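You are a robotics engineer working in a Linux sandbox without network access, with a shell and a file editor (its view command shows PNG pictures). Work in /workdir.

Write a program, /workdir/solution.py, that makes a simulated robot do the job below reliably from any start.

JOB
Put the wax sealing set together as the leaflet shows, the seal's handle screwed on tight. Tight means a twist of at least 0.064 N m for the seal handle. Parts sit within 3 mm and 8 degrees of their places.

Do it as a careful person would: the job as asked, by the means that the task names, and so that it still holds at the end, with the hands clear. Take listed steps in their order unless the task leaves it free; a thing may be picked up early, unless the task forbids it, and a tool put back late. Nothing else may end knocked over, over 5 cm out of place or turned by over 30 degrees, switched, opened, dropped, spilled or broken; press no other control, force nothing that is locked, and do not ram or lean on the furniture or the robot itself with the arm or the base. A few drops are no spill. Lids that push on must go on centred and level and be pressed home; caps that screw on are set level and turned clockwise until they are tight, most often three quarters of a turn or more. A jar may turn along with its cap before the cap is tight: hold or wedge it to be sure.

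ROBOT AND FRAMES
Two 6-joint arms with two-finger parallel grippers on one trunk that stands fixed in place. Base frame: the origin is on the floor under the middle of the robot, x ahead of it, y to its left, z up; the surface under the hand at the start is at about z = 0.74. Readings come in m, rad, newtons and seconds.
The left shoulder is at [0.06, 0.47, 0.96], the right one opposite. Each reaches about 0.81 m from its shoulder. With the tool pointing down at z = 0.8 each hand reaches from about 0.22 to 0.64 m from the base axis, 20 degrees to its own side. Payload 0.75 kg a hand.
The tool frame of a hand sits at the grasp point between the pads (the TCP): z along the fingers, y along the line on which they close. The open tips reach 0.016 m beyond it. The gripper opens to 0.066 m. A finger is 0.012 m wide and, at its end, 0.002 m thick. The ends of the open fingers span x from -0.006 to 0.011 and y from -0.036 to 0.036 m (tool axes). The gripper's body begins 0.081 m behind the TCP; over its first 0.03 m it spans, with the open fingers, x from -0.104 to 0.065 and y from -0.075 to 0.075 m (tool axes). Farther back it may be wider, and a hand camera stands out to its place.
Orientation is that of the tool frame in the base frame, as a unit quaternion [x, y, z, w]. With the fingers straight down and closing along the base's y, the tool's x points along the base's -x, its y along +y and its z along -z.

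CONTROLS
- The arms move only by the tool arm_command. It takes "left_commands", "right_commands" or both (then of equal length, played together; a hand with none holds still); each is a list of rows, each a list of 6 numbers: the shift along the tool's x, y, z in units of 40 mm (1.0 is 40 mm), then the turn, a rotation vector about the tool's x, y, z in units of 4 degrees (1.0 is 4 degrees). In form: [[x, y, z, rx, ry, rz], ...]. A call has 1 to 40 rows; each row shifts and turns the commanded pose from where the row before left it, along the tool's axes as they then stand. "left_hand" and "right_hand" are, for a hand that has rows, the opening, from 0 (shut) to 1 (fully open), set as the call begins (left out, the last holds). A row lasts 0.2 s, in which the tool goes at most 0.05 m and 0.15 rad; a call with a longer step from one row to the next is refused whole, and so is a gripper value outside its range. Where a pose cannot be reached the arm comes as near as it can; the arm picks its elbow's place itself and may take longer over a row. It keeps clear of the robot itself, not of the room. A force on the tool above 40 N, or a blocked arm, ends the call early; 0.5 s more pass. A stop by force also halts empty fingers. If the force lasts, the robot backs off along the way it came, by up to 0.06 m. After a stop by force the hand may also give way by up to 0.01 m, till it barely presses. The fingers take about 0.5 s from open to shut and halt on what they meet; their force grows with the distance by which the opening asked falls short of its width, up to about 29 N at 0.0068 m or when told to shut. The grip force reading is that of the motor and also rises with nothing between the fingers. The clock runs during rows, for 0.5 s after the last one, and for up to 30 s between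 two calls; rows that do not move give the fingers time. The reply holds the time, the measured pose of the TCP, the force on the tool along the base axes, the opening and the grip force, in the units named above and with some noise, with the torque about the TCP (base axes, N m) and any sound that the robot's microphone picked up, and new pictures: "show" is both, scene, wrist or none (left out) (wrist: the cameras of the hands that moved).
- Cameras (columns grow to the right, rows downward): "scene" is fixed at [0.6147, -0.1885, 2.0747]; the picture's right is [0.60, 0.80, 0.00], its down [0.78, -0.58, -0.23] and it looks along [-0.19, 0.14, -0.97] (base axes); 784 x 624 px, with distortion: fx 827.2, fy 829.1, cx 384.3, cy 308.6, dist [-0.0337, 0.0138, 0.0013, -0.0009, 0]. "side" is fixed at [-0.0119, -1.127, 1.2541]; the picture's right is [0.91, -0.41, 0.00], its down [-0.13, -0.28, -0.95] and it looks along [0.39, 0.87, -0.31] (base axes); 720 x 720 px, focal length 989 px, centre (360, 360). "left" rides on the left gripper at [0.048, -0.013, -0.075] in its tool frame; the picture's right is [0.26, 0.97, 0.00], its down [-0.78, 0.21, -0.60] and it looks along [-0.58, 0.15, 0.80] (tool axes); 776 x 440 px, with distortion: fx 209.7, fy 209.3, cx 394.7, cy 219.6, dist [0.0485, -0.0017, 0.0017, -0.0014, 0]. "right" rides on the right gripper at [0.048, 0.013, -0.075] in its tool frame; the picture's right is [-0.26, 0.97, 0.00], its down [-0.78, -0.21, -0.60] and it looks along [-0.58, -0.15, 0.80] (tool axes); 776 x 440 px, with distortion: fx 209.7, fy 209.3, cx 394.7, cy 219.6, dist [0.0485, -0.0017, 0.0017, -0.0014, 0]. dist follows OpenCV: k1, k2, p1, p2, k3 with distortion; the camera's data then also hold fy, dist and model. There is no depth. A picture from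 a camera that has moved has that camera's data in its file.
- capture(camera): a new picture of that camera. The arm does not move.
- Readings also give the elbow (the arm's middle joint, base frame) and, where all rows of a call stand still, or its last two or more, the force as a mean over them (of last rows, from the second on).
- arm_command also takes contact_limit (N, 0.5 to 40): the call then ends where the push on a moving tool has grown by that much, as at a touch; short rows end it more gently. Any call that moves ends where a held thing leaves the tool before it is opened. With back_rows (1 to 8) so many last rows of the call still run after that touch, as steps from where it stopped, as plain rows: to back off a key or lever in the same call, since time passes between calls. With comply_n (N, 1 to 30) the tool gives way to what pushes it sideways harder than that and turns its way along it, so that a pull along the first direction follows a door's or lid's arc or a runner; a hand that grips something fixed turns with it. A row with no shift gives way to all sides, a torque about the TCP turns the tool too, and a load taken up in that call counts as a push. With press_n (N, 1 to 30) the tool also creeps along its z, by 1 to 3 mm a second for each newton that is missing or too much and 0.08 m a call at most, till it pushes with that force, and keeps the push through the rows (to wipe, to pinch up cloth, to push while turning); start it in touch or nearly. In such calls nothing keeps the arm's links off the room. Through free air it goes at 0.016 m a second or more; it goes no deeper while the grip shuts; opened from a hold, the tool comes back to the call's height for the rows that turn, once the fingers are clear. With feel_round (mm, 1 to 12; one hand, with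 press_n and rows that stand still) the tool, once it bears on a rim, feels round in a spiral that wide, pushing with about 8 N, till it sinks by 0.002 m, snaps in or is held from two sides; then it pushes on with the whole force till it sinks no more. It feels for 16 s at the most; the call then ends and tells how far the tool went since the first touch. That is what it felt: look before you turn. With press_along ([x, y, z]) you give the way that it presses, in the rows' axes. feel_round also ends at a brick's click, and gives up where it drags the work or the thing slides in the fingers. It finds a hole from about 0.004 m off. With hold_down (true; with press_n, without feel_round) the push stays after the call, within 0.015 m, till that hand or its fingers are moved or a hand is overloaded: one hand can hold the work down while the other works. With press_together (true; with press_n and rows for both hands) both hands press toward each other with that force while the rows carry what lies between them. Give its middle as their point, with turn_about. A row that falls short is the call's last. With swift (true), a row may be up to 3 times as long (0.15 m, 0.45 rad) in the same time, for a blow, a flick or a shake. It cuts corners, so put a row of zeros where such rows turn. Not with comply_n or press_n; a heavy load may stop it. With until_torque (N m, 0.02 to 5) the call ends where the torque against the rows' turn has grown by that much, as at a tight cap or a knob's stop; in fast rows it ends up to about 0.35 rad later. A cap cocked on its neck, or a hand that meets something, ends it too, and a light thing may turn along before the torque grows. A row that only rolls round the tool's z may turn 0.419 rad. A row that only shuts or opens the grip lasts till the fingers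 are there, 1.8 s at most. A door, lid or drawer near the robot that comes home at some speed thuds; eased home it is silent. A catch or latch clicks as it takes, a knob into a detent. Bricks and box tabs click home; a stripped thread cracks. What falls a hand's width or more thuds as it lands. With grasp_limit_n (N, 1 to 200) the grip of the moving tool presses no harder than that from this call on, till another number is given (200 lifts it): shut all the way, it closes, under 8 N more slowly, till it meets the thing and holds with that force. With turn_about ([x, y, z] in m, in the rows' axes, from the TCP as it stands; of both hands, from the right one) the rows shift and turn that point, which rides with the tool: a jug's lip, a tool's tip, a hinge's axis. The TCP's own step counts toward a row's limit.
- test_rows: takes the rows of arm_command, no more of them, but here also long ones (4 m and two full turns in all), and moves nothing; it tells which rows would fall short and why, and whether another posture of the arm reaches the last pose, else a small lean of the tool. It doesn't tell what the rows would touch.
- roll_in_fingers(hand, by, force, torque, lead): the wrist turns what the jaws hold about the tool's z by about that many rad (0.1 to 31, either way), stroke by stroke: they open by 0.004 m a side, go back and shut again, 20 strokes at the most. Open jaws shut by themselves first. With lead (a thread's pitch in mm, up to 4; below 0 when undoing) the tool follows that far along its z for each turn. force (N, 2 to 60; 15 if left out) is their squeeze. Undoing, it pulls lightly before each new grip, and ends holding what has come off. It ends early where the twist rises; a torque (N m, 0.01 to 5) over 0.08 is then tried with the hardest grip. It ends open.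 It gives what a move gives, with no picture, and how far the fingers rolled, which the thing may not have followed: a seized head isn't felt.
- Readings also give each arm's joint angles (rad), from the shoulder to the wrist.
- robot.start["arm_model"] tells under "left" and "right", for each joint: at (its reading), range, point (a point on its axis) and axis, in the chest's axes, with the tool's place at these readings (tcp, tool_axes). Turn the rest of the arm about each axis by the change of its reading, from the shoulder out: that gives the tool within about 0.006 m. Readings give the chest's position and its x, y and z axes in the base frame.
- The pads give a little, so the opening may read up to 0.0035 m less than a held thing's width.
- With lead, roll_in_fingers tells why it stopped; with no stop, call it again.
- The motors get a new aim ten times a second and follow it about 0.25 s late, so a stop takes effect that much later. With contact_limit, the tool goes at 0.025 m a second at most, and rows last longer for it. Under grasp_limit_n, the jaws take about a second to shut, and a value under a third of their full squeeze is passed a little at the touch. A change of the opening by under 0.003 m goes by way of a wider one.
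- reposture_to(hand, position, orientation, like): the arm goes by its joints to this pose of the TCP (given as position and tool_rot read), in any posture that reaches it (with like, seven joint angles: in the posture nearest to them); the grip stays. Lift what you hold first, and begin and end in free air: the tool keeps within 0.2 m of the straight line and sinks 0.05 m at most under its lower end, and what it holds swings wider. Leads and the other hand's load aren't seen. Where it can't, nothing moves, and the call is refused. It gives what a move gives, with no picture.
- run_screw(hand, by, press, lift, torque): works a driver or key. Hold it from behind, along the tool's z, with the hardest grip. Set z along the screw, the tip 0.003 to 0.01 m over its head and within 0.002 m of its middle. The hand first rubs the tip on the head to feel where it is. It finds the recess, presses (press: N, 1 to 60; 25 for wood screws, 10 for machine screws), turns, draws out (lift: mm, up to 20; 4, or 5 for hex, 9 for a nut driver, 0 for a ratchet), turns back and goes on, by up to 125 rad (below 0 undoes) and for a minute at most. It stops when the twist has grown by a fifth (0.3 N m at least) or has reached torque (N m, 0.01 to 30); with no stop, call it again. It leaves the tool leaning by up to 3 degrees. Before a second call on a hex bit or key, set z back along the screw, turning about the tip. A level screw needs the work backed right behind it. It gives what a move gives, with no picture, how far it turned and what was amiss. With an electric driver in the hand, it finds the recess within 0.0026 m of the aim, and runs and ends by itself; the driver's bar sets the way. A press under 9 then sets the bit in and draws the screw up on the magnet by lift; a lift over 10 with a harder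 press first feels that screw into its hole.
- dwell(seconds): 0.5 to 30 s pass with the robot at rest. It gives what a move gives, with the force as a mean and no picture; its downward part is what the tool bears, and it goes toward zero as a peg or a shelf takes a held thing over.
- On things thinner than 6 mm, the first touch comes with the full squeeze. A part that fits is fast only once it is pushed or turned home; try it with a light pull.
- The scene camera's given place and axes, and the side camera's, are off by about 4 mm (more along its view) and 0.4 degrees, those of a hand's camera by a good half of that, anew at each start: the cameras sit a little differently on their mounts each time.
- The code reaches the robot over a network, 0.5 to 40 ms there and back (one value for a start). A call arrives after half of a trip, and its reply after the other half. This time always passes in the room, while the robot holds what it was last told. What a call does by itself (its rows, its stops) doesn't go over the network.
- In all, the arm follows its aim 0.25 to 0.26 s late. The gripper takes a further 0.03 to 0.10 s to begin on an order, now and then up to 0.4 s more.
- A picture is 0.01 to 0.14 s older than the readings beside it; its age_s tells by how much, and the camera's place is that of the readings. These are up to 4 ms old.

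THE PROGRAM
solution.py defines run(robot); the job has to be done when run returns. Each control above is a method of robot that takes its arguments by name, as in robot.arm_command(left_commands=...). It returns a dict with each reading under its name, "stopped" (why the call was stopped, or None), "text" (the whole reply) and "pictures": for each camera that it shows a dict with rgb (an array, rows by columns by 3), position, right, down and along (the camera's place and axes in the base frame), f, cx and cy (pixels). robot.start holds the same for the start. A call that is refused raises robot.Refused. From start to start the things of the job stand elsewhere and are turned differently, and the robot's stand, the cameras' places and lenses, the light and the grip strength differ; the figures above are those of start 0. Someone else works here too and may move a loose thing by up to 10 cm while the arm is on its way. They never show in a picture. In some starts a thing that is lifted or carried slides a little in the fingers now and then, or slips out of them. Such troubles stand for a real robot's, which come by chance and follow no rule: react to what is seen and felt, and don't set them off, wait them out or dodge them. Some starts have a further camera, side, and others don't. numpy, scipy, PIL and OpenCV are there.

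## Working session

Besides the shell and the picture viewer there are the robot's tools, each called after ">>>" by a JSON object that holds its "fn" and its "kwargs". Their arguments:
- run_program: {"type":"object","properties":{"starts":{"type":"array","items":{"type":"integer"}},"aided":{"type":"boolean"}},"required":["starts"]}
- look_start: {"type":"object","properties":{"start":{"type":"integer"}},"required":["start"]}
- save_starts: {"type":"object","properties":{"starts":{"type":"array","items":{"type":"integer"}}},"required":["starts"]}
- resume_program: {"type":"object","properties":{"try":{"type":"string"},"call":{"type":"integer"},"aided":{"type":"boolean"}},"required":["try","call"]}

Start 0 reads:
time: 0.0
left_position: [0.3262, 0.1388, 1.0008]
left_tool_rot: [0.0, 1.0, 0.006, -0.004]
left_contact_force: [-0.1, -0.4, -0.4]
left_ft_torque: [-0.01, -0.02, 0.0]
left_grip_width: 0.0661
left_grasp_force: 0.1
left_joint angles: [0.894, 0.243, 0.0, 1.45, 0.0, 1.464, 0.894]
left_elbow: [0.1423, 0.3654, 1.2381]
right_position: [0.3637, -0.2057, 1.0099]
right_tool_rot: [0.0, 1.0, -0.003, -0.005]
right_contact_force: [-0.6, 0.8, -0.1]
right_ft_torque: [-0.01, 0.02, -0.02]
right_grip_width: 0.0661
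right_grasp_force: 0.1
right_joint angles: [0.716, 0.162, 0.0, 1.532, 0.002, 1.461, 0.714]
right_elbow: [0.1382, -0.4024, 1.2455]
chest position: [0.0001, -0.0, 0.9599]
chest axes: [[1.0, 0.0, 0.0], [0.0, 1.0, 0.0], [0.0, 0.0, 1.0]]
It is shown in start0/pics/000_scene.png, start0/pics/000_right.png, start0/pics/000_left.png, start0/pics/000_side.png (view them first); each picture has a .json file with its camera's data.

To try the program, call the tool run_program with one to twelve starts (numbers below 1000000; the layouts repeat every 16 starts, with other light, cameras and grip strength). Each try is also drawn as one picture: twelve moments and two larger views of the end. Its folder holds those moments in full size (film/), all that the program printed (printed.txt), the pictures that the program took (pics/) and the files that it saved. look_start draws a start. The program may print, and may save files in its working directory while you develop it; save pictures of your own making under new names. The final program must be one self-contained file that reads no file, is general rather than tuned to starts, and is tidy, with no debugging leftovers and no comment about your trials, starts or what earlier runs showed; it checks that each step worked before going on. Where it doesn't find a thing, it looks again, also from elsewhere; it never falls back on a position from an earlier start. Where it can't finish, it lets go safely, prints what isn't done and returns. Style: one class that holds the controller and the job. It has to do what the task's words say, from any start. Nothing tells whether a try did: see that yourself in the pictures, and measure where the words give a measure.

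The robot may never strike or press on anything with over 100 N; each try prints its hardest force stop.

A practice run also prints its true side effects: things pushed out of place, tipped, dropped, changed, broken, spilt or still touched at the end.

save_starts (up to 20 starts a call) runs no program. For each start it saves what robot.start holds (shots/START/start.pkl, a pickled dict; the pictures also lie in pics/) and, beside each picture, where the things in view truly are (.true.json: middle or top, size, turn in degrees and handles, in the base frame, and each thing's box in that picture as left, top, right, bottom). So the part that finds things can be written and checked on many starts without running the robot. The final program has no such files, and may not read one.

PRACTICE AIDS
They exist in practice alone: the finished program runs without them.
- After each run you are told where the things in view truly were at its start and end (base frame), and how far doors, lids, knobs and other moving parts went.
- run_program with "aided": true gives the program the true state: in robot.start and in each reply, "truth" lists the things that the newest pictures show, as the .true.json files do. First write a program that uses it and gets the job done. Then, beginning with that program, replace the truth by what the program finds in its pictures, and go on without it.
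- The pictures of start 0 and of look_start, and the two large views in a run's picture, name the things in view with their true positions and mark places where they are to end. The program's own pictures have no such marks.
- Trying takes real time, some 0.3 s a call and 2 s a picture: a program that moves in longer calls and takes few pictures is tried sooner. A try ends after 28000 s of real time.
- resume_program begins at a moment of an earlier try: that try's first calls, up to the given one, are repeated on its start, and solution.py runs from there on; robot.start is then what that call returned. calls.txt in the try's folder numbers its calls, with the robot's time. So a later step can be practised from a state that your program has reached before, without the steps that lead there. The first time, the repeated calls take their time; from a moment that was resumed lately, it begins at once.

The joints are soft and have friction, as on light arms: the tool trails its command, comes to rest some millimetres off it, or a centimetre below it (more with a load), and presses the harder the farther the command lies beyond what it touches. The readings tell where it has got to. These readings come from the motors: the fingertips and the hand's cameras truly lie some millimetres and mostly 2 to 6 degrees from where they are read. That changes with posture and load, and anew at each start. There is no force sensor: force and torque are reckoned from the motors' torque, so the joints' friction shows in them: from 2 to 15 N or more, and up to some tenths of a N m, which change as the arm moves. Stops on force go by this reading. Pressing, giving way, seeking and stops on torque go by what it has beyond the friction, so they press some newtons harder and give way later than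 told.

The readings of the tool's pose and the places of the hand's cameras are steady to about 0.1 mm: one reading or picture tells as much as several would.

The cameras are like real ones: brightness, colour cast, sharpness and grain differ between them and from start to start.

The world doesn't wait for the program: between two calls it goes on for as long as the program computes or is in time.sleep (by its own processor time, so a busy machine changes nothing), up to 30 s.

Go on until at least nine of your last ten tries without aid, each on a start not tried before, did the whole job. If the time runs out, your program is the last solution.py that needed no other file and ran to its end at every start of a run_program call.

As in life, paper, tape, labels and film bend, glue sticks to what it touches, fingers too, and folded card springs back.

```bash
cd /workdir; ls -laR . | head -50; cat start0/pics/*.json; nproc; python3 -V; pip list 2>/dev/null
```

```text
.:
total 16
drwxr-xr-x  4 agent agent 4096 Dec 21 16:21 .
drwxr-xr-x 22 root  root  4096 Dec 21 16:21 ..
drwxr-xr-x  2 agent agent 4096 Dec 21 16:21 pics
drwxr-xr-x  3 agent agent 4096 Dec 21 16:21 start0

./pics:
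total 8
drwxr-xr-x 2 agent agent 4096 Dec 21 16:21 .
drwxr-xr-x 4 agent agent 4096 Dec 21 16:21 ..

./start0:
total 12
drwxr-xr-x 3 agent agent 4096 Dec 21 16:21 .
drwxr-xr-x 4 agent agent 4096 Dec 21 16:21 ..
drwxr-xr-x 2 agent agent 4096 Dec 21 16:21 pics

./start0/pics:
total 2292
drwxr-xr-x 2 agent agent   4096 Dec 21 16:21 .
drwxr-xr-x 3 agent agent   4096 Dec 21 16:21 ..
-rw-r--r-- 1 agent agent    276 Jan  1  1970 000_left.json
-rw-r--r-- 1 agent agent 459167 Jan  1  1970 000_left.png
-rw-r--r-- 1 agent agent    279 Jan  1  1970 000_right.json
-rw-r--r-- 1 agent agent 454818 Jan  1  1970 000_right.png
-rw-r--r-- 1 agent agent    275 Jan  1  1970 000_scene.json
-rw-r--r-- 1 agent agent 697048 Jan  1  1970 000_scene.png
-rw-r--r-- 1 agent agent    197 Jan  1  1970 000_side.json
-rw-r--r-- 1 agent agent 699841 Jan  1  1970 000_side.png
{"position": [0.2788, 0.1251, 1.0762], "right": [-0.2576, 0.9661, 0.0137], "down": [0.7796, 0.1995, 0.5937], "along": [0.5709, 0.1636, -0.8046], "f": 209.7, "cx": 394.7, "cy": 219.6, "fy": 209.3, "dist": [0.0485, -0.0017, 0.0017, -0.0014, 0], "model": "radial", "age_s": 0.05}{"position": [0.3174, -0.1927, 1.0858], "right": [0.2545, 0.9671, -0.0085], "down": [0.7815, -0.2004, 0.5908], "along": [0.5696, -0.157, -0.8068], "f": 209.7, "cx": 394.7, "cy": 219.6, "fy": 209.3, "dist": [0.0485, -0.0017, 0.0017, -0.0014, 0], "model": "radial", "age_s": 0.022}{"position": [0.6147, -0.1885, 2.0747], "right": [0.6001, 0.7999, 0.0], "down": [0.7778, -0.5836, -0.2333], "along": [-0.1866, 0.14, -0.9724], "f": 827.2, "cx": 384.3, "cy": 308.6, "fy": 829.1, "dist": [-0.0337, 0.0138, 0.0013, -0.0009, 0], "model": "radial", "age_s": 0.067}{"position": [-0.0119, -1.127, 1.2541], "right": [0.9121, -0.41, 0.0], "down": [-0.1269, -0.2822, -0.9509], "along": [0.3899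, 0.8673, -0.3094], "f": 989.1, "cx": 360.0, "cy": 360.0, "age_s": 0.108}2
Python 3.13.15
```

View /workdir/start0/pics/000_scene.png

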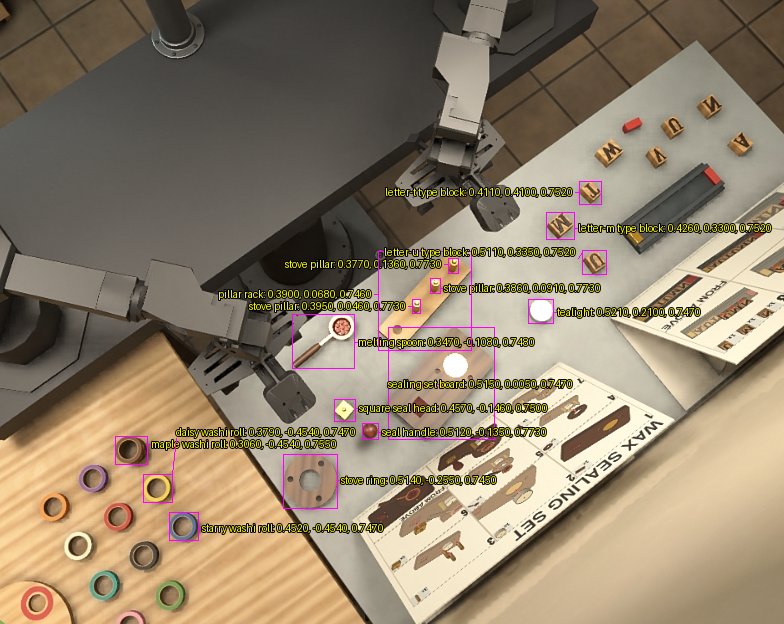

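View /workdir/start0/pics/000_right.png

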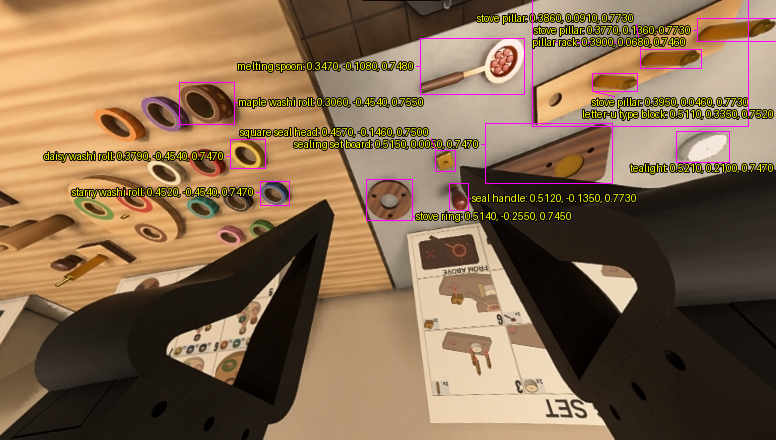

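View /workdir/start0/pics/000_left.png

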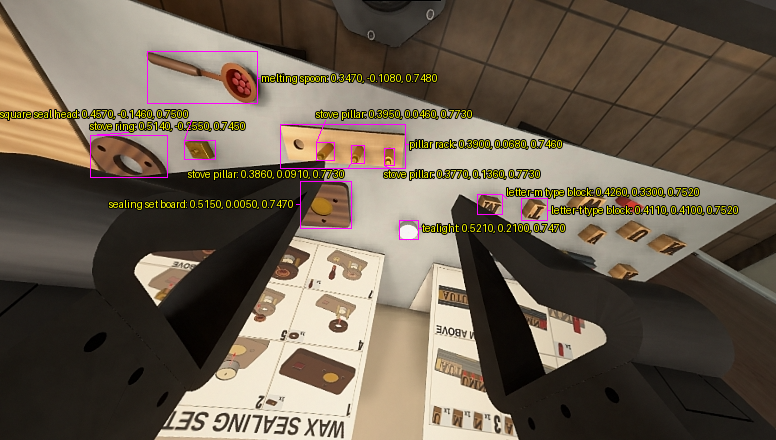

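View /workdir/start0/pics/000_side.png

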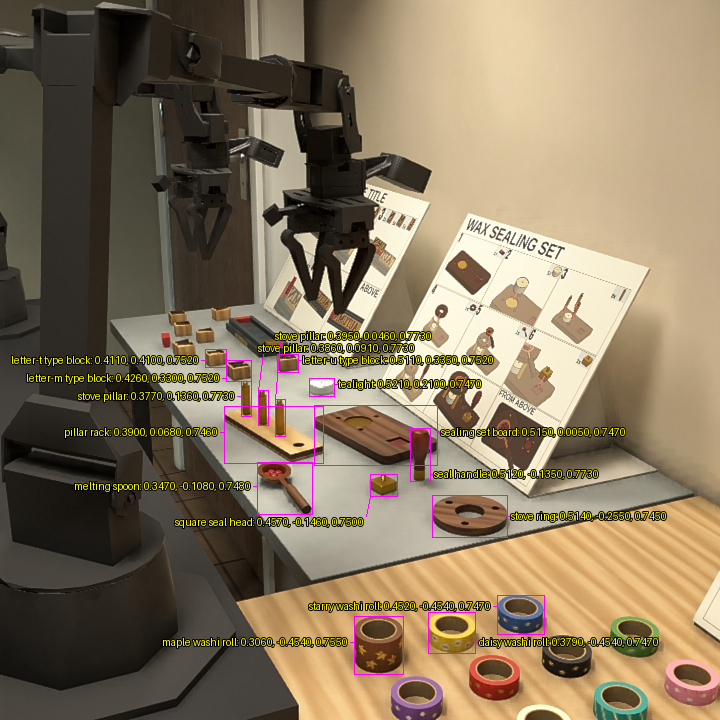

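>>> {"fn": "save_starts", "kwargs": {"starts": [0,1,2,3,4,5,6,7,8,9,10,11,12,13,14,15]}}

```text
shots/0: start.pkl, pics/000_scene.true.json, pics/000_right.true.json, pics/000_left.true.json, pics/000_side.true.json
shots/1: start.pkl, pics/000_scene.true.json, pics/000_right.true.json, pics/000_left.true.json, pics/000_side.true.json
shots/2: start.pkl, pics/000_scene.true.json, pics/000_right.true.json, pics/000_left.true.json, pics/000_side.true.json
shots/3: start.pkl, pics/000_scene.true.json, pics/000_right.true.json, pics/000_left.true.json, pics/000_side.true.json
shots/4: start.pkl, pics/000_scene.true.json, pics/000_right.true.json, pics/000_left.true.json, pics/000_side.true.json
shots/5: start.pkl, pics/000_scene.true.json, pics/000_right.true.json, pics/000_left.true.json, pics/000_side.true.json
shots/6: start.pkl, pics/000_scene.true.json, pics/000_right.true.json, pics/000_left.true.json, pics/000_side.true.json
shots/7: start.pkl, pics/000_scene.true.json, pics/000_right.true.json, pics/000_left.true.json, pics/000_side.true.json
shots/8: start.pkl, pics/000_scene.true.json, pics/000_right.true.json, pics/000_left.true.json, pics/000_side.true.json
shots/9: start.pkl, pics/000_scene.true.json, pics/000_right.true.json, pics/000_left.true.json, pics/000_side.true.json
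shots/10: start.pkl, pics/000_scene.true.json, pics/000_right.true.json, pics/000_left.true.json, pics/000_side.true.json
shots/11: start.pkl, pics/000_scene.true.json, pics/000_right.true.json, pics/000_left.true.json, pics/000_side.true.json
shots/12: start.pkl, pics/000_scene.true.json, pics/000_right.true.json, pics/000_left.true.json, pics/000_side.true.json
shots/13: start.pkl, pics/000_scene.true.json, pics/000_right.true.json, pics/000_left.true.json, pics/000_side.true.json
shots/14: start.pkl, pics/000_scene.true.json, pics/000_right.true.json, pics/000_left.true.json, pics/000_side.true.json
shots/15: start.pkl, pics/000_scene.true.json, pics/000_right.true.json, pics/000_left.true.json, pics/000_side.true.json
```

```bash
cd /workdir; ls -R shots | head -40; python3 -c "
import pickle
d=pickle.load(open('shots/0/start.pkl','rb'))
for k,v in d.items():
    if k!='pictures': print(k, v)
for k,v in d['pictures'].items(): print(k, {a:(b if a!='rgb' else b.shape) for a,b in v.items()})
"; cat shots/0/pics/*scene*.true.json; python3 -c "import cv2,scipy,numpy;print(cv2.__version__,scipy.__version__,numpy.__version__)"; python3 -c "import matplotlib"; free -g
```

```text
shots:
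0
1
10
11
12
13
14
15
2
3
4
5
6
7
8
9

shots/0:
pics
start.pkl

shots/0/pics:
000_left.json
000_left.png
000_left.true.json
000_right.json
000_right.png
000_right.true.json
000_scene.json
000_scene.png
000_scene.true.json
000_side.json
000_side.png
000_side.true.json

shots/1:
pics
start.pkl

stopped None
text time: 0.0
left_position: [0.3262, 0.1388, 1.0008]
left_tool_rot: [0.0, 1.0, 0.006, -0.004]
left_contact_force: [-0.1, -0.4, -0.4]
left_ft_torque: [-0.01, -0.02, 0.0]
left_grip_width: 0.0661
left_grasp_force: 0.1
left_joint angles: [0.894, 0.243, 0.0, 1.45, 0.0, 1.464, 0.894]
left_elbow: [0.1423, 0.3654, 1.2381]
right_position: [0.3637, -0.2057, 1.0099]
right_tool_rot: [0.0, 1.0, -0.003, -0.005]
right_contact_force: [-0.6, 0.8, -0.1]
right_ft_torque: [-0.01, 0.02, -0.02]
right_grip_width: 0.0661
right_grasp_force: 0.1
right_joint angles: [0.716, 0.162, 0.0, 1.532, 0.002, 1.461, 0.714]
right_elbow: [0.1382, -0.4024, 1.2455]
chest position: [0.0001, -0.0, 0.9599]
chest axes: [[1.0, 0.0, 0.0], [0.0, 1.0, 0.0], [0.0, 0.0, 1.0]]
time 0.0
left_position [0.3262, 0.1388, 1.0008]
left_tool_rot [0.0, 1.0, 0.006, -0.004]
left_contact_force [-0.1, -0.4, -0.4]
left_ft_torque [-0.01, -0.02, 0.0]
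left_grip_width 0.0661
left_grasp_force 0.1
left_joint angles [0.894, 0.243, 0.0, 1.45, 0.0, 1.464, 0.894]
left_elbow [0.1423, 0.3654, 1.2381]
right_position [0.3637, -0.2057, 1.0099]
right_tool_rot [0.0, 1.0, -0.003, -0.005]
right_contact_force [-0.6, 0.8, -0.1]
right_ft_torque [-0.01, 0.02, -0.02]
right_grip_width 0.0661
right_grasp_force 0.1
right_joint angles [0.716, 0.162, 0.0, 1.532, 0.002, 1.461, 0.714]
right_elbow [0.1382, -0.4024, 1.2455]
chest position [0.0001, -0.0, 0.9599]
chest axes [[1.0, 0.0, 0.0], [0.0, 1.0, 0.0], [0.0, 0.0, 1.0]]
arm_model {'left': {'at': [0.89431, 0.24278, 0.0, 1.44967, -0.00052, 1.46346, 0.89396], 'range': [[-3.05433, 3.05433], [-1.81514, 1.22173], [0.0, 0.0], [0.03491, 3.10669], [-3.05433, 3.05433], [-1.8326, 2.19911], [-3.05433, 3.05433]], 'point': [[0.06, 0.47, -0.048], [0.06, 0.47, 0.0], [0.06, 0.47, 0.0], [0.1413, 0.3687, 0.2769], [0.2656, 0.2139, 0.2526], [0.3278, 0.1365, 0.2404], [0.3268, 0.1377, 0.1357]], 'axis': [[0.0, 0.0, -1.0], [0.7798, 0.626, 0.0], [0.0, 0.0, 0.0], [0.7798, 0.626, 0.0], [-0.6214, 0.774, 0.1215], [0.7799, 0.626, 0.0005], [0.0087, -0.0117, 0.9999]], 'slides': [False, False, False, False, False, False, False], 'tcp': [0.3261, 0.1388, 0.0407], 'tool_axes': [[-1.0, -0.0003, 0.0079], [-0.0002, 0.9999, 0.0117], [-0.0079, 0.0117, -0.9999]]}, 'right': {'at': [0.71489, 0.16162, 0.0, 1.5317, 0.00175, 1.46067, 0.71384], 'range': [[-3.05433, 3.05433], [-1.81514, 1.22173], [0.0, 0.0], [0.03491, 3.10669], [-3.05433, 3.05433], [-1.8326, 2.19911], [-3.05433, 3.05433]], 'point': [[0.06, -0.47, -0.0481], [0.06, -0.47, 0.0], [0.06, -0.47, 0.0], [0.1409, -0.3998, 0.2865], [0.2908, -0.2697, 0.262], [0.3657, -0.2046, 0.2498], [0.3646, -0.2054, 0.1451]], 'axis': [[0.0, 0.0, 1.0], [-0.6555, 0.7552, 0.0], [0.0, 0.0, 0.0], [-0.6555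, 0.7552, 0.0], [0.7495, 0.6506, -0.1223], [-0.6554, 0.7553, 0.0017], [-0.0105, -0.007, -0.9999]], 'slides': [False, False, False, False, False, False, False], 'tcp': [0.3637, -0.206, 0.0501], 'tool_axes': [[-1.0, -0.0001, 0.0097], [-0.0001, 1.0, -0.007], [-0.0097, -0.007, -0.9999]]}}
scene {'position': array([ 0.6147, -0.1885,  2.0747]), 'right': array([0.6001, 0.7999, 0.    ]), 'down': array([ 0.7778, -0.5836, -0.2333]), 'along': array([-0.1866,  0.14  , -0.9724]), 'f': 827.2, 'cx': 384.3, 'cy': 308.6, 'fy': 829.1, 'dist': array([-0.0337,  0.0138,  0.0013, -0.0009,  0.    ]), 'model': 'radial', 'age_s': 0.067, 'rgb': (624, 784, 3)}
right {'position': array([ 0.3174, -0.1927,  1.0858]), 'right': array([ 0.2545,  0.9671, -0.0085]), 'down': array([ 0.7815, -0.2004,  0.5908]), 'along': array([ 0.5696, -0.157 , -0.8068]), 'f': 209.7, 'cx': 394.7, 'cy': 219.6, 'fy': 209.3, 'dist': array([ 0.0485, -0.0017,  0.0017, -0.0014,  0.    ]), 'model': 'radial', 'age_s': 0.022, 'rgb': (440, 776, 3)}
left {'position': array([0.2788, 0.1251, 1.0762]), 'right': array([-0.2576,  0.9661,  0.0137]), 'down': array([0.7796, 0.1995, 0.5937]), 'along': array([ 0.5709,  0.1636, -0.8046]), 'f': 209.7, 'cx': 394.7, 'cy': 219.6, 'fy': 209.3, 'dist': array([ 0.0485, -0.0017,  0.0017, -0.0014,  0.    ]), 'model': 'radial', 'age_s': 0.05, 'rgb': (440, 776, 3)}
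side {'position': array([-0.0119, -1.127 ,  1.2541]), 'right': array([ 0.9121, -0.41  ,  0.    ]), 'down': array([-0.1269, -0.2822, -0.9509]), 'along': array([ 0.3899,  0.8673, -0.3094]), 'f': 989.1, 'cx': 360.0, 'cy': 360.0, 'age_s': 0.108, 'rgb': (720, 720, 3)}
{"time_s": 0.0, "things": [{"name": "sealing set board", "centre": [0.515, 0.005, 0.747], "size": [0.17, 0.092, 0.014], "yaw": -78.0, "tilt": 0, "foot_top_z": [0.74, 0.754], "box": [388, 327, 494, 439]}, {"name": "tealight", "centre": [0.521, 0.21, 0.747], "size": [0.038, 0.038, 0.015], "yaw": 20.0, "tilt": 0, "foot_top_z": [0.74, 0.755], "box": [528, 299, 553, 323]}, {"name": "stove pillar", "centre": [0.377, 0.136, 0.773], "size": [0.012, 0.012, 0.056], "yaw": -79.0, "tilt": 0, "foot_top_z": [0.745, 0.801], "box": [448, 258, 458, 273]}, {"name": "stove pillar", "centre": [0.386, 0.091, 0.773], "size": [0.012, 0.012, 0.056], "yaw": -79.0, "tilt": 0, "foot_top_z": [0.745, 0.801], "box": [430, 278, 440, 293]}, {"name": "stove pillar", "centre": [0.395, 0.046, 0.773], "size": [0.012, 0.012, 0.056], "yaw": -79.0, "tilt": 0, "foot_top_z": [0.745, 0.801], "box": [412, 299, 420, 313]}, {"name": "stove ring", "centre": [0.514, -0.255, 0.745], "size": [0.084, 0.084, 0.01], "yaw": 140.0, "tilt": 0, "foot_top_z": [0.74, 0.75], "box": [283, 454, 337, 508]}, {"name": "melting spoon", "centre": [0.347, -0.108, 0.748], "size": [0.121, 0.04, 0.023], "yaw": -88.0, "tilt": 7, "foot_top_z": [0.729, 0.766], "box": [292, 314, 354, 368]}, {"name": "square seal head", "centre": [0.457, -0.146, 0.75], "size": [0.024, 0.024, 0.021], "yaw": -77.0, "tilt": 0, "foot_top_z": [0.74, 0.761], "box": [334, 399, 355, 421]}, {"name": "seal handle", "centre": [0.512, -0.135, 0.773], "size": [0.024, 0.024, 0.066], "yaw": -162.0, "tilt": 0, "foot_top_z":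 [0.74, 0.806], "box": [362, 423, 378, 439]}, {"name": "pillar rack", "centre": [0.39, 0.068, 0.746], "size": [0.18, 0.05, 0.012], "yaw": -79.0, "tilt": 0, "foot_top_z": [0.74, 0.752], "box": [378, 251, 471, 350]}, {"name": "letter-m type block", "centre": [0.426, 0.33, 0.752], "size": [0.031, 0.03, 0.023], "yaw": -87.0, "tilt": 0, "foot_top_z": [0.74, 0.763], "box": [546, 212, 574, 239]}, {"name": "maple washi roll", "centre": [0.306, -0.454, 0.755], "size": [0.042, 0.042, 0.03], "yaw": -90.0, "tilt": 0, "foot_top_z": [0.74, 0.77], "box": [115, 436, 147, 464]}, {"name": "daisy washi roll", "centre": [0.379, -0.454, 0.747], "size": [0.042, 0.042, 0.015], "yaw": -90.0, "tilt": 0, "foot_top_z": [0.74, 0.755], "box": [143, 474, 172, 502]}, {"name": "starry washi roll", "centre": [0.452, -0.454, 0.747], "size": [0.042, 0.042, 0.015], "yaw": -90.0, "tilt": 0, "foot_top_z": [0.74, 0.755], "box": [169, 512, 198, 540]}, {"name": "letter-u type block", "centre": [0.511, 0.335, 0.752], "size": [0.023, 0.03, 0.023], "yaw": -94.0, "tilt": 0, "foot_top_z": [0.74, 0.763], "box": [582, 250, 606, 274]}, {"name": "letter-t type block", "centre": [0.411, 0.41, 0.752], "size": [0.021, 0.03, 0.023], "yaw": -85.0, "tilt": 0, "foot_top_z": [0.74, 0.763], "box": [579, 181, 601, 204]}]}4.12.0 1.16.1 2.3.5
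               total        used        free      shared  buff/cache   available
Mem:               3           0           3           0           0           3
Swap:              0           0           0Traceback (most recent call last):
  File "<string>", line 1, in <module>
    import matplotlib
ModuleNotFoundError: No module named 'matplotlib'
```

```bash
cd /workdir; mkdir -p v; cat > sum.py <<'E'
import json,pickle,numpy as np,cv2
for s in range(16):
    d=pickle.load(open(f'shots/{s}/start.pkl','rb'))
    print('---',s,list(d['pictures']), d['left_position'],d['right_position'],d['chest position'], d['pictures']['scene']['position'],d['pictures']['scene']['f'],d['pictures']['scene']['rgb'].shape,d['pictures']['left']['f'])
    seen=set()
    for c in d['pictures']:
        for t in json.load(open(f'shots/{s}/pics/000_{c}.true.json'))['things']:
            k=(t['name'],tuple(t['centre']))
            if k in seen or any(w in t['name'] for w in ('washi','letter')): continue
            seen.add(k); print('  ',t['name'],t['centre'],t['size'],t['yaw'],t['tilt'], '' if c=='scene' else c)
for j in range(4):
    ims=[cv2.imread(f'shots/{s}/pics/000_scene.png') for s in range(4*j,4*j+4)]
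    cv2.imwrite(f'v/sc{j}.png',np.vstack([np.hstack(ims[:2]),np.hstack(ims[2:])]))
E
python3 sum.py
```

```text
--- 0 ['scene', 'right', 'left', 'side'] [0.3262, 0.1388, 1.0008] [0.3637, -0.2057, 1.0099] [0.0001, -0.0, 0.9599] [ 0.6147 -0.1885  2.0747] 827.2 (624, 784, 3) 209.7
   sealing set board [0.515, 0.005, 0.747] [0.17, 0.092, 0.014] -78.0 0 
   tealight [0.521, 0.21, 0.747] [0.038, 0.038, 0.015] 20.0 0 
   stove pillar [0.377, 0.136, 0.773] [0.012, 0.012, 0.056] -79.0 0 
   stove pillar [0.386, 0.091, 0.773] [0.012, 0.012, 0.056] -79.0 0 
   stove pillar [0.395, 0.046, 0.773] [0.012, 0.012, 0.056] -79.0 0 
   stove ring [0.514, -0.255, 0.745] [0.084, 0.084, 0.01] 140.0 0 
   melting spoon [0.347, -0.108, 0.748] [0.121, 0.04, 0.023] -88.0 7 
   square seal head [0.457, -0.146, 0.75] [0.024, 0.024, 0.021] -77.0 0 
   seal handle [0.512, -0.135, 0.773] [0.024, 0.024, 0.066] -162.0 0 
   pillar rack [0.39, 0.068, 0.746] [0.18, 0.05, 0.012] -79.0 0 
--- 1 ['scene', 'right', 'left', 'side'] [0.3341, 0.1172, 1.0302] [0.3742, -0.1864, 0.9794] [0.0002, -0.0002, 0.96] [ 0.0213 -0.0395  1.6625] 749.4 (624, 784, 3) 209.7
   sealing set board [0.516, -0.025, 0.747] [0.17, 0.092, 0.014] -90.0 0 
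   tealight [0.474, 0.135, 0.747] [0.038, 0.038, 0.015] -58.0 0 
   stove pillar [0.384, 0.191, 0.773] [0.012, 0.012, 0.056] -81.0 0 
   stove pillar [0.391, 0.146, 0.773] [0.012, 0.012, 0.056] -81.0 0 
   stove pillar [0.398, 0.1, 0.773] [0.012, 0.012, 0.056] -81.0 0 
   stove ring [0.525, -0.198, 0.745] [0.084, 0.084, 0.01] -72.0 0 
   melting spoon [0.358, -0.158, 0.748] [0.121, 0.04, 0.023] -80.0 7 
   square seal head [0.429, -0.224, 0.75] [0.024, 0.024, 0.021] 173.0 0 
   seal handle [0.33, -0.021, 0.773] [0.024, 0.024, 0.066] 37.0 0 
   pillar rack [0.394, 0.123, 0.746] [0.18, 0.05, 0.012] -81.0 0 
   sealing set leaflet [0.695, -0.025, 0.873] [0.42, 0.193, 0.265] -90.0 0 
--- 2 ['scene', 'right', 'left', 'side'] [0.3982, 0.2414, 0.9752] [0.3414, -0.0923, 1.0203] [-0.0, 0.0003, 0.9599] [-0.0396 -0.109   2.0376] 827.2 (624, 784, 3) 209.7
   sealing set board [0.509, -0.031, 0.747] [0.17, 0.092, 0.014] -87.0 0 
   tealight [0.523, 0.11, 0.747] [0.038, 0.038, 0.015] 34.0 0 
   stove pillar [0.341, 0.156, 0.773] [0.012, 0.012, 0.056] -90.0 0 
   stove pillar [0.342, 0.11, 0.773] [0.012, 0.012, 0.056] -90.0 0 
   stove pillar [0.342, 0.064, 0.773] [0.012, 0.012, 0.056] -90.0 0 
   stove ring [0.524, -0.198, 0.745] [0.084, 0.084, 0.01] -144.0 0 
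   melting spoon [0.382, -0.176, 0.748] [0.121, 0.04, 0.023] -110.0 7 
   square seal head [0.384, -0.067, 0.75] [0.024, 0.024, 0.021] -164.0 0 
   seal handle [0.483, 0.187, 0.773] [0.024, 0.024, 0.066] 101.0 0 
   pillar rack [0.342, 0.087, 0.746] [0.18, 0.05, 0.012] -90.0 0 
   type holder [0.516, 0.505, 0.753] [0.194, 0.06, 0.027] -90.0 0 
--- 3 ['scene', 'right', 'left', 'side'] [0.3814, 0.2326, 0.9874] [0.3302, -0.1281, 1.0311] [0.0001, -0.0001, 0.9598] [0.0918 0.1025 1.694 ] 690.8 (624, 784, 3) 209.7
   sealing set board [0.481, -0.012, 0.747] [0.17, 0.092, 0.014] -91.0 0 
   tealight [0.514, 0.221, 0.747] [0.038, 0.038, 0.015] 50.0 0 
   stove pillar [0.376, 0.168, 0.773] [0.012, 0.012, 0.056] -94.0 0 
   stove pillar [0.373, 0.122, 0.773] [0.012, 0.012, 0.056] -94.0 0 
   stove pillar [0.37, 0.076, 0.773] [0.012, 0.012, 0.056] -94.0 0 
   stove ring [0.526, -0.19, 0.745] [0.084, 0.084, 0.01] -70.0 0 
   melting spoon [0.353, -0.206, 0.748] [0.121, 0.04, 0.023] -86.0 7 
   square seal head [0.439, -0.139, 0.75] [0.024, 0.024, 0.021] 122.0 0 
   seal handle [0.369, 0.238, 0.773] [0.024, 0.024, 0.066] 117.0 0 
   pillar rack [0.372, 0.099, 0.746] [0.18, 0.05, 0.012] -94.0 0 
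   type holder [0.516, 0.505, 0.753] [0.194, 0.06, 0.027] -90.0 0 
--- 4 ['scene', 'right', 'left', 'side'] [0.3724, 0.1903, 1.0261] [0.2636, -0.1217, 1.0803] [0.0, -0.0002, 0.9601] [ 0.4872 -0.1851  1.7292] 682.8 (624, 784, 3) 209.7
   sealing set board [0.535, -0.053, 0.747] [0.17, 0.092, 0.014] -90.0 0 
   tealight [0.525, 0.273, 0.747] [0.038, 0.038, 0.015] -83.0 0 
   stove pillar [0.426, 0.162, 0.773] [0.012, 0.012, 0.056] -96.0 0 
   stove pillar [0.42, 0.116, 0.773] [0.012, 0.012, 0.056] -96.0 0 
   stove pillar [0.415, 0.07, 0.773] [0.012, 0.012, 0.056] -96.0 0 
   stove ring [0.466, -0.229, 0.745] [0.084, 0.084, 0.01] -19.0 0 
   melting spoon [0.352, -0.168, 0.748] [0.121, 0.04, 0.023] -90.0 7 
   square seal head [0.554, -0.259, 0.75] [0.024, 0.024, 0.021] 141.0 0 
   seal handle [0.345, 0.072, 0.773] [0.024, 0.024, 0.066] 11.0 0 
   pillar rack [0.418, 0.093, 0.746] [0.18, 0.05, 0.012] -96.0 0 
   type holder [0.516, 0.505, 0.753] [0.194, 0.06, 0.027] -90.0 0 
--- 5 ['scene', 'right', 'left', 'side'] [0.4197, 0.2607, 1.0149] [0.3242, -0.1414, 1.0232] [-0.0, 0.0001, 0.9598] [-0.0446 -0.1612  2.0237] 827.2 (624, 784, 3) 209.7
   sealing set board [0.491, -0.031, 0.747] [0.17, 0.092, 0.014] -86.0 0 
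   tealight [0.576, 0.254, 0.747] [0.038, 0.038, 0.015] -122.0 0 
   stove pillar [0.376, 0.181, 0.773] [0.012, 0.012, 0.056] -84.0 0 
   stove pillar [0.381, 0.135, 0.773] [0.012, 0.012, 0.056] -84.0 0 
   stove pillar [0.386, 0.089, 0.773] [0.012, 0.012, 0.056] -84.0 0 
   stove ring [0.462, -0.187, 0.745] [0.084, 0.084, 0.01] 84.0 0 
   melting spoon [0.373, -0.113, 0.748] [0.121, 0.04, 0.023] -84.0 7 
   square seal head [0.549, -0.277, 0.75] [0.024, 0.024, 0.021] -51.0 0 
   seal handle [0.546, 0.112, 0.773] [0.024, 0.024, 0.066] -148.0 0 
   pillar rack [0.383, 0.112, 0.746] [0.18, 0.05, 0.012] -84.0 0 
   type holder [0.516, 0.505, 0.753] [0.194, 0.06, 0.027] -90.0 0 
--- 6 ['scene', 'right', 'left', 'side'] [0.3472, 0.0699, 1.0313] [0.3806, -0.3474, 1.0483] [0.0, -0.0003, 0.9599] [ 0.1787 -0.2276  1.6779] 637.8 (624, 784, 3) 209.7
   sealing set board [0.524, -0.127, 0.747] [0.17, 0.092, 0.014] -81.0 0 
   tealight [0.548, 0.113, 0.747] [0.038, 0.038, 0.015] 115.0 0 
   stove pillar [0.403, -0.026, 0.773] [0.012, 0.012, 0.056] -87.0 0 
   stove pillar [0.406, -0.072, 0.773] [0.012, 0.012, 0.056] -87.0 0 
   stove pillar [0.408, -0.118, 0.773] [0.012, 0.012, 0.056] -87.0 0 
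   stove ring [0.46, -0.293, 0.745] [0.084, 0.084, 0.01] -10.0 0 
   melting spoon [0.358, -0.285, 0.748] [0.121, 0.04, 0.023] -102.0 7 
   square seal head [0.427, 0.136, 0.75] [0.024, 0.024, 0.021] -174.0 0 
   seal handle [0.538, 0.014, 0.773] [0.024, 0.024, 0.066] 79.0 0 
   pillar rack [0.407, -0.095, 0.746] [0.18, 0.05, 0.012] -87.0 0 
--- 7 ['scene', 'right', 'left', 'side'] [0.3018, 0.1866, 1.0782] [0.2849, -0.0535, 1.042] [0.0001, 0.0002, 0.9599] [ 0.4926 -0.0707  1.7452] 657.7 (624, 784, 3) 209.7
   sealing set board [0.52, 0.003, 0.747] [0.17, 0.092, 0.014] -90.0 0 
   tealight [0.489, 0.216, 0.747] [0.038, 0.038, 0.015] 53.0 0 
   stove pillar [0.403, 0.176, 0.773] [0.012, 0.012, 0.056] -92.0 0 
   stove pillar [0.401, 0.13, 0.773] [0.012, 0.012, 0.056] -92.0 0 
   stove pillar [0.399, 0.084, 0.773] [0.012, 0.012, 0.056] -92.0 0 
   stove ring [0.491, -0.225, 0.745] [0.084, 0.084, 0.01] -129.0 0 
   melting spoon [0.351, -0.201, 0.748] [0.121, 0.04, 0.023] -96.0 7 
   square seal head [0.368, -0.07, 0.75] [0.024, 0.024, 0.021] 110.0 0 
   seal handle [0.424, 0.275, 0.773] [0.024, 0.024, 0.066] -82.0 0 
   pillar rack [0.4, 0.107, 0.746] [0.18, 0.05, 0.012] -92.0 0 
   sealing set leaflet [0.685, -0.052, 0.873] [0.42, 0.193, 0.265] -88.0 0 
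--- 8 ['scene', 'right', 'left', 'side'] [0.3316, 0.1241, 0.9935] [0.3805, -0.2423, 1.0258] [-0.0002, -0.0001, 0.96] [ 0.1117 -0.1455  1.6758] 720.6 (624, 784, 3) 209.7
   sealing set board [0.49, -0.105, 0.747] [0.17, 0.092, 0.014] -106.0 0 
   tealight [0.484, 0.145, 0.747] [0.038, 0.038, 0.015] 52.0 0 
   stove pillar [0.347, 0.055, 0.773] [0.012, 0.012, 0.056] -83.0 0 
   stove pillar [0.352, 0.009, 0.773] [0.012, 0.012, 0.056] -83.0 0 
   stove pillar [0.358, -0.036, 0.773] [0.012, 0.012, 0.056] -83.0 0 
   stove ring [0.481, -0.27, 0.745] [0.084, 0.084, 0.01] 0.0 0 
   melting spoon [0.377, -0.219, 0.748] [0.121, 0.04, 0.023] -98.0 7 
   square seal head [0.4, 0.122, 0.75] [0.024, 0.024, 0.021] -52.0 0 
   seal handle [0.546, 0.116, 0.773] [0.024, 0.024, 0.066] 60.0 0 
   pillar rack [0.355, -0.013, 0.746] [0.18, 0.05, 0.012] -83.0 0 
--- 9 ['scene', 'right', 'left', 'side'] [0.3552, 0.2219, 1.0735] [0.3385, -0.1045, 0.9951] [-0.0002, 0.0, 0.9601] [ 0.6588 -0.089   1.6872] 635.2 (624, 784, 3) 209.7
   sealing set board [0.542, 0.114, 0.747] [0.17, 0.092, 0.014] 96.0 0 
   tealight [0.557, 0.313, 0.747] [0.038, 0.038, 0.015] -15.0 0 
   stove pillar [0.431, 0.219, 0.773] [0.012, 0.012, 0.056] -94.0 0 
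   stove pillar [0.428, 0.173, 0.773] [0.012, 0.012, 0.056] -94.0 0 
   stove pillar [0.425, 0.127, 0.773] [0.012, 0.012, 0.056] -94.0 0 
   stove ring [0.579, -0.068, 0.745] [0.084, 0.084, 0.01] -12.0 0 
   melting spoon [0.398, -0.093, 0.748] [0.121, 0.04, 0.023] -94.0 7 
   square seal head [0.496, -0.085, 0.75] [0.024, 0.024, 0.021] 76.0 0 
   seal handle [0.46, -0.017, 0.773] [0.024, 0.024, 0.066] 81.0 0 
   pillar rack [0.426, 0.15, 0.746] [0.18, 0.05, 0.012] -94.0 0 
--- 10 ['scene', 'right', 'left', 'side'] [0.3779, 0.18, 0.9886] [0.3674, -0.1997, 0.9992] [0.0, -0.0, 0.9601] [0.1668 0.0152 1.7083] 827.2 (624, 784, 3) 209.7
   sealing set board [0.501, 0.007, 0.747] [0.17, 0.092, 0.014] 98.0 0 
   tealight [0.537, 0.204, 0.747] [0.038, 0.038, 0.015] 133.0 0 
   stove pillar [0.394, 0.151, 0.773] [0.012, 0.012, 0.056] -90.0 0 
   stove pillar [0.393, 0.105, 0.773] [0.012, 0.012, 0.056] -90.0 0 
   stove pillar [0.393, 0.059, 0.773] [0.012, 0.012, 0.056] -90.0 0 
   stove ring [0.49, -0.186, 0.745] [0.084, 0.084, 0.01] -171.0 0 
   melting spoon [0.383, -0.165, 0.748] [0.121, 0.04, 0.023] -103.0 7 
   square seal head [0.375, 0.282, 0.75] [0.024, 0.024, 0.021] -27.0 0 
   seal handle [0.382, -0.055, 0.773] [0.024, 0.024, 0.066] 41.0 0 
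   pillar rack [0.393, 0.082, 0.746] [0.18, 0.05, 0.012] -90.0 0 
--- 11 ['scene', 'right', 'left', 'side'] [0.3122, 0.168, 1.0521] [0.3261, -0.1391, 1.0529] [0.0001, 0.0, 0.96] [-0.0316 -0.1062  2.0007] 827.2 (624, 784, 3) 209.7
   sealing set board [0.513, -0.009, 0.747] [0.17, 0.092, 0.014] 93.0 0 
   tealight [0.559, 0.192, 0.747] [0.038, 0.038, 0.015] -72.0 0 
   stove pillar [0.408, 0.151, 0.773] [0.012, 0.012, 0.056] -92.0 0 
   stove pillar [0.406, 0.105, 0.773] [0.012, 0.012, 0.056] -92.0 0 
   stove pillar [0.404, 0.059, 0.773] [0.012, 0.012, 0.056] -92.0 0 
   stove ring [0.527, -0.19, 0.745] [0.084, 0.084, 0.01] 112.0 0 
   melting spoon [0.377, -0.16, 0.748] [0.121, 0.04, 0.023] -115.0 7 
   square seal head [0.409, -0.257, 0.75] [0.024, 0.024, 0.021] 169.0 0 
   seal handle [0.34, 0.039, 0.773] [0.024, 0.024, 0.066] -110.0 0 
   pillar rack [0.405, 0.082, 0.746] [0.18, 0.05, 0.012] -92.0 0 
   sealing set leaflet [0.697, -0.043, 0.873] [0.42, 0.193, 0.265] -90.0 0 
--- 12 ['scene', 'right', 'left', 'side'] [0.3473, 0.2338, 1.0509] [0.3456, -0.0767, 1.0166] [-0.0, -0.0001, 0.96] [ 1.215e-01 -6.000e-04  1.692e+00] 827.2 (624, 784, 3) 209.7
   sealing set board [0.551, 0.059, 0.747] [0.17, 0.092, 0.014] -107.0 0 
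   tealight [0.527, 0.224, 0.747] [0.038, 0.038, 0.015] -20.0 0 
   stove pillar [0.418, 0.155, 0.773] [0.012, 0.012, 0.056] -90.0 0 
   stove pillar [0.418, 0.109, 0.773] [0.012, 0.012, 0.056] -90.0 0 
   stove pillar [0.418, 0.063, 0.773] [0.012, 0.012, 0.056] -90.0 0 
   stove ring [0.558, -0.23, 0.745] [0.084, 0.084, 0.01] 9.0 0 
   melting spoon [0.436, -0.14, 0.748] [0.121, 0.04, 0.023] -71.0 7 
   square seal head [0.419, 0.231, 0.75] [0.024, 0.024, 0.021] -89.0 0 
   seal handle [0.461, 0.234, 0.773] [0.024, 0.024, 0.066] -4.0 0 
   pillar rack [0.418, 0.086, 0.746] [0.18, 0.05, 0.012] -90.0 0 
   sealing set leaflet [0.745, -0.025, 0.873] [0.42, 0.193, 0.265] -90.0 0 
   locking wedge [0.411, 0.55, 0.75] [0.014, 0.029, 0.02] -10.0 0 
--- 13 ['scene', 'right', 'left', 'side'] [0.3734, 0.1874, 0.9739] [0.3387, -0.1, 0.9834] [-0.0001, -0.0001, 0.96] [ 0.2151 -0.0796  1.6706] 675.4 (624, 784, 3) 209.7
   sealing set board [0.583, 0.018, 0.747] [0.17, 0.092, 0.014] -90.0 0 
   tealight [0.544, 0.156, 0.747] [0.038, 0.038, 0.015] -156.0 0 
   stove pillar [0.452, 0.159, 0.773] [0.012, 0.012, 0.056] -106.0 0 
   stove pillar [0.44, 0.115, 0.773] [0.012, 0.012, 0.056] -106.0 0 
   stove pillar [0.427, 0.071, 0.773] [0.012, 0.012, 0.056] -106.0 0 
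   stove ring [0.551, -0.151, 0.745] [0.084, 0.084, 0.01] -92.0 0 
   melting spoon [0.46, -0.162, 0.748] [0.121, 0.04, 0.023] -85.0 7 
   square seal head [0.49, -0.054, 0.75] [0.024, 0.024, 0.021] -76.0 0 
   seal handle [0.493, 0.268, 0.773] [0.024, 0.024, 0.066] -172.0 0 
   pillar rack [0.433, 0.093, 0.746] [0.18, 0.05, 0.012] -106.0 0 
--- 14 ['scene', 'right', 'left', 'side'] [0.3229, 0.1447, 1.0102] [0.3317, -0.1221, 1.0255] [0.0, 0.0001, 0.9602] [0.6576 0.0386 1.6906] 812.7 (624, 784, 3) 209.7
   sealing set board [0.568, -0.005, 0.747] [0.17, 0.092, 0.014] -94.0 0 
   tealight [0.593, 0.194, 0.747] [0.038, 0.038, 0.015] -37.0 0 
   stove pillar [0.449, 0.151, 0.773] [0.012, 0.012, 0.056] -88.0 0 
   stove pillar [0.451, 0.105, 0.773] [0.012, 0.012, 0.056] -88.0 0 
   stove pillar [0.452, 0.059, 0.773] [0.012, 0.012, 0.056] -88.0 0 
   stove ring [0.552, -0.214, 0.745] [0.084, 0.084, 0.01] 89.0 0 
   melting spoon [0.448, -0.135, 0.748] [0.121, 0.04, 0.023] -73.0 7 
   square seal head [0.371, -0.073, 0.75] [0.024, 0.024, 0.021] -51.0 0 
   seal handle [0.4, 0.248, 0.773] [0.024, 0.024, 0.066] 70.0 0 
   pillar rack [0.451, 0.082, 0.746] [0.18, 0.05, 0.012] -88.0 0 
--- 15 ['scene', 'right', 'left', 'side'] [0.2785, 0.081, 1.0801] [0.3578, -0.2169, 1.0272] [-0.0, -0.0001, 0.9602] [0.4987 0.1499 1.7213] 593.7 (624, 784, 3) 209.7
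   sealing set board [0.506, -0.06, 0.747] [0.17, 0.092, 0.014] -84.0 0 
   tealight [0.505, 0.115, 0.747] [0.038, 0.038, 0.015] -136.0 0 
   stove pillar [0.367, 0.095, 0.773] [0.012, 0.012, 0.056] -78.0 0 
   stove pillar [0.376, 0.05, 0.773] [0.012, 0.012, 0.056] -78.0 0 
   stove pillar [0.386, 0.005, 0.773] [0.012, 0.012, 0.056] -78.0 0 
   stove ring [0.517, -0.236, 0.745] [0.084, 0.084, 0.01] -168.0 0 
   melting spoon [0.356, -0.201, 0.748] [0.121, 0.04, 0.023] -97.0 7 
   square seal head [0.571, 0.228, 0.75] [0.024, 0.024, 0.021] -52.0 0 
   seal handle [0.418, -0.235, 0.773] [0.024, 0.024, 0.066] 20.0 0 
   pillar rack [0.381, 0.027, 0.746] [0.18, 0.05, 0.012] -78.0 0 
```

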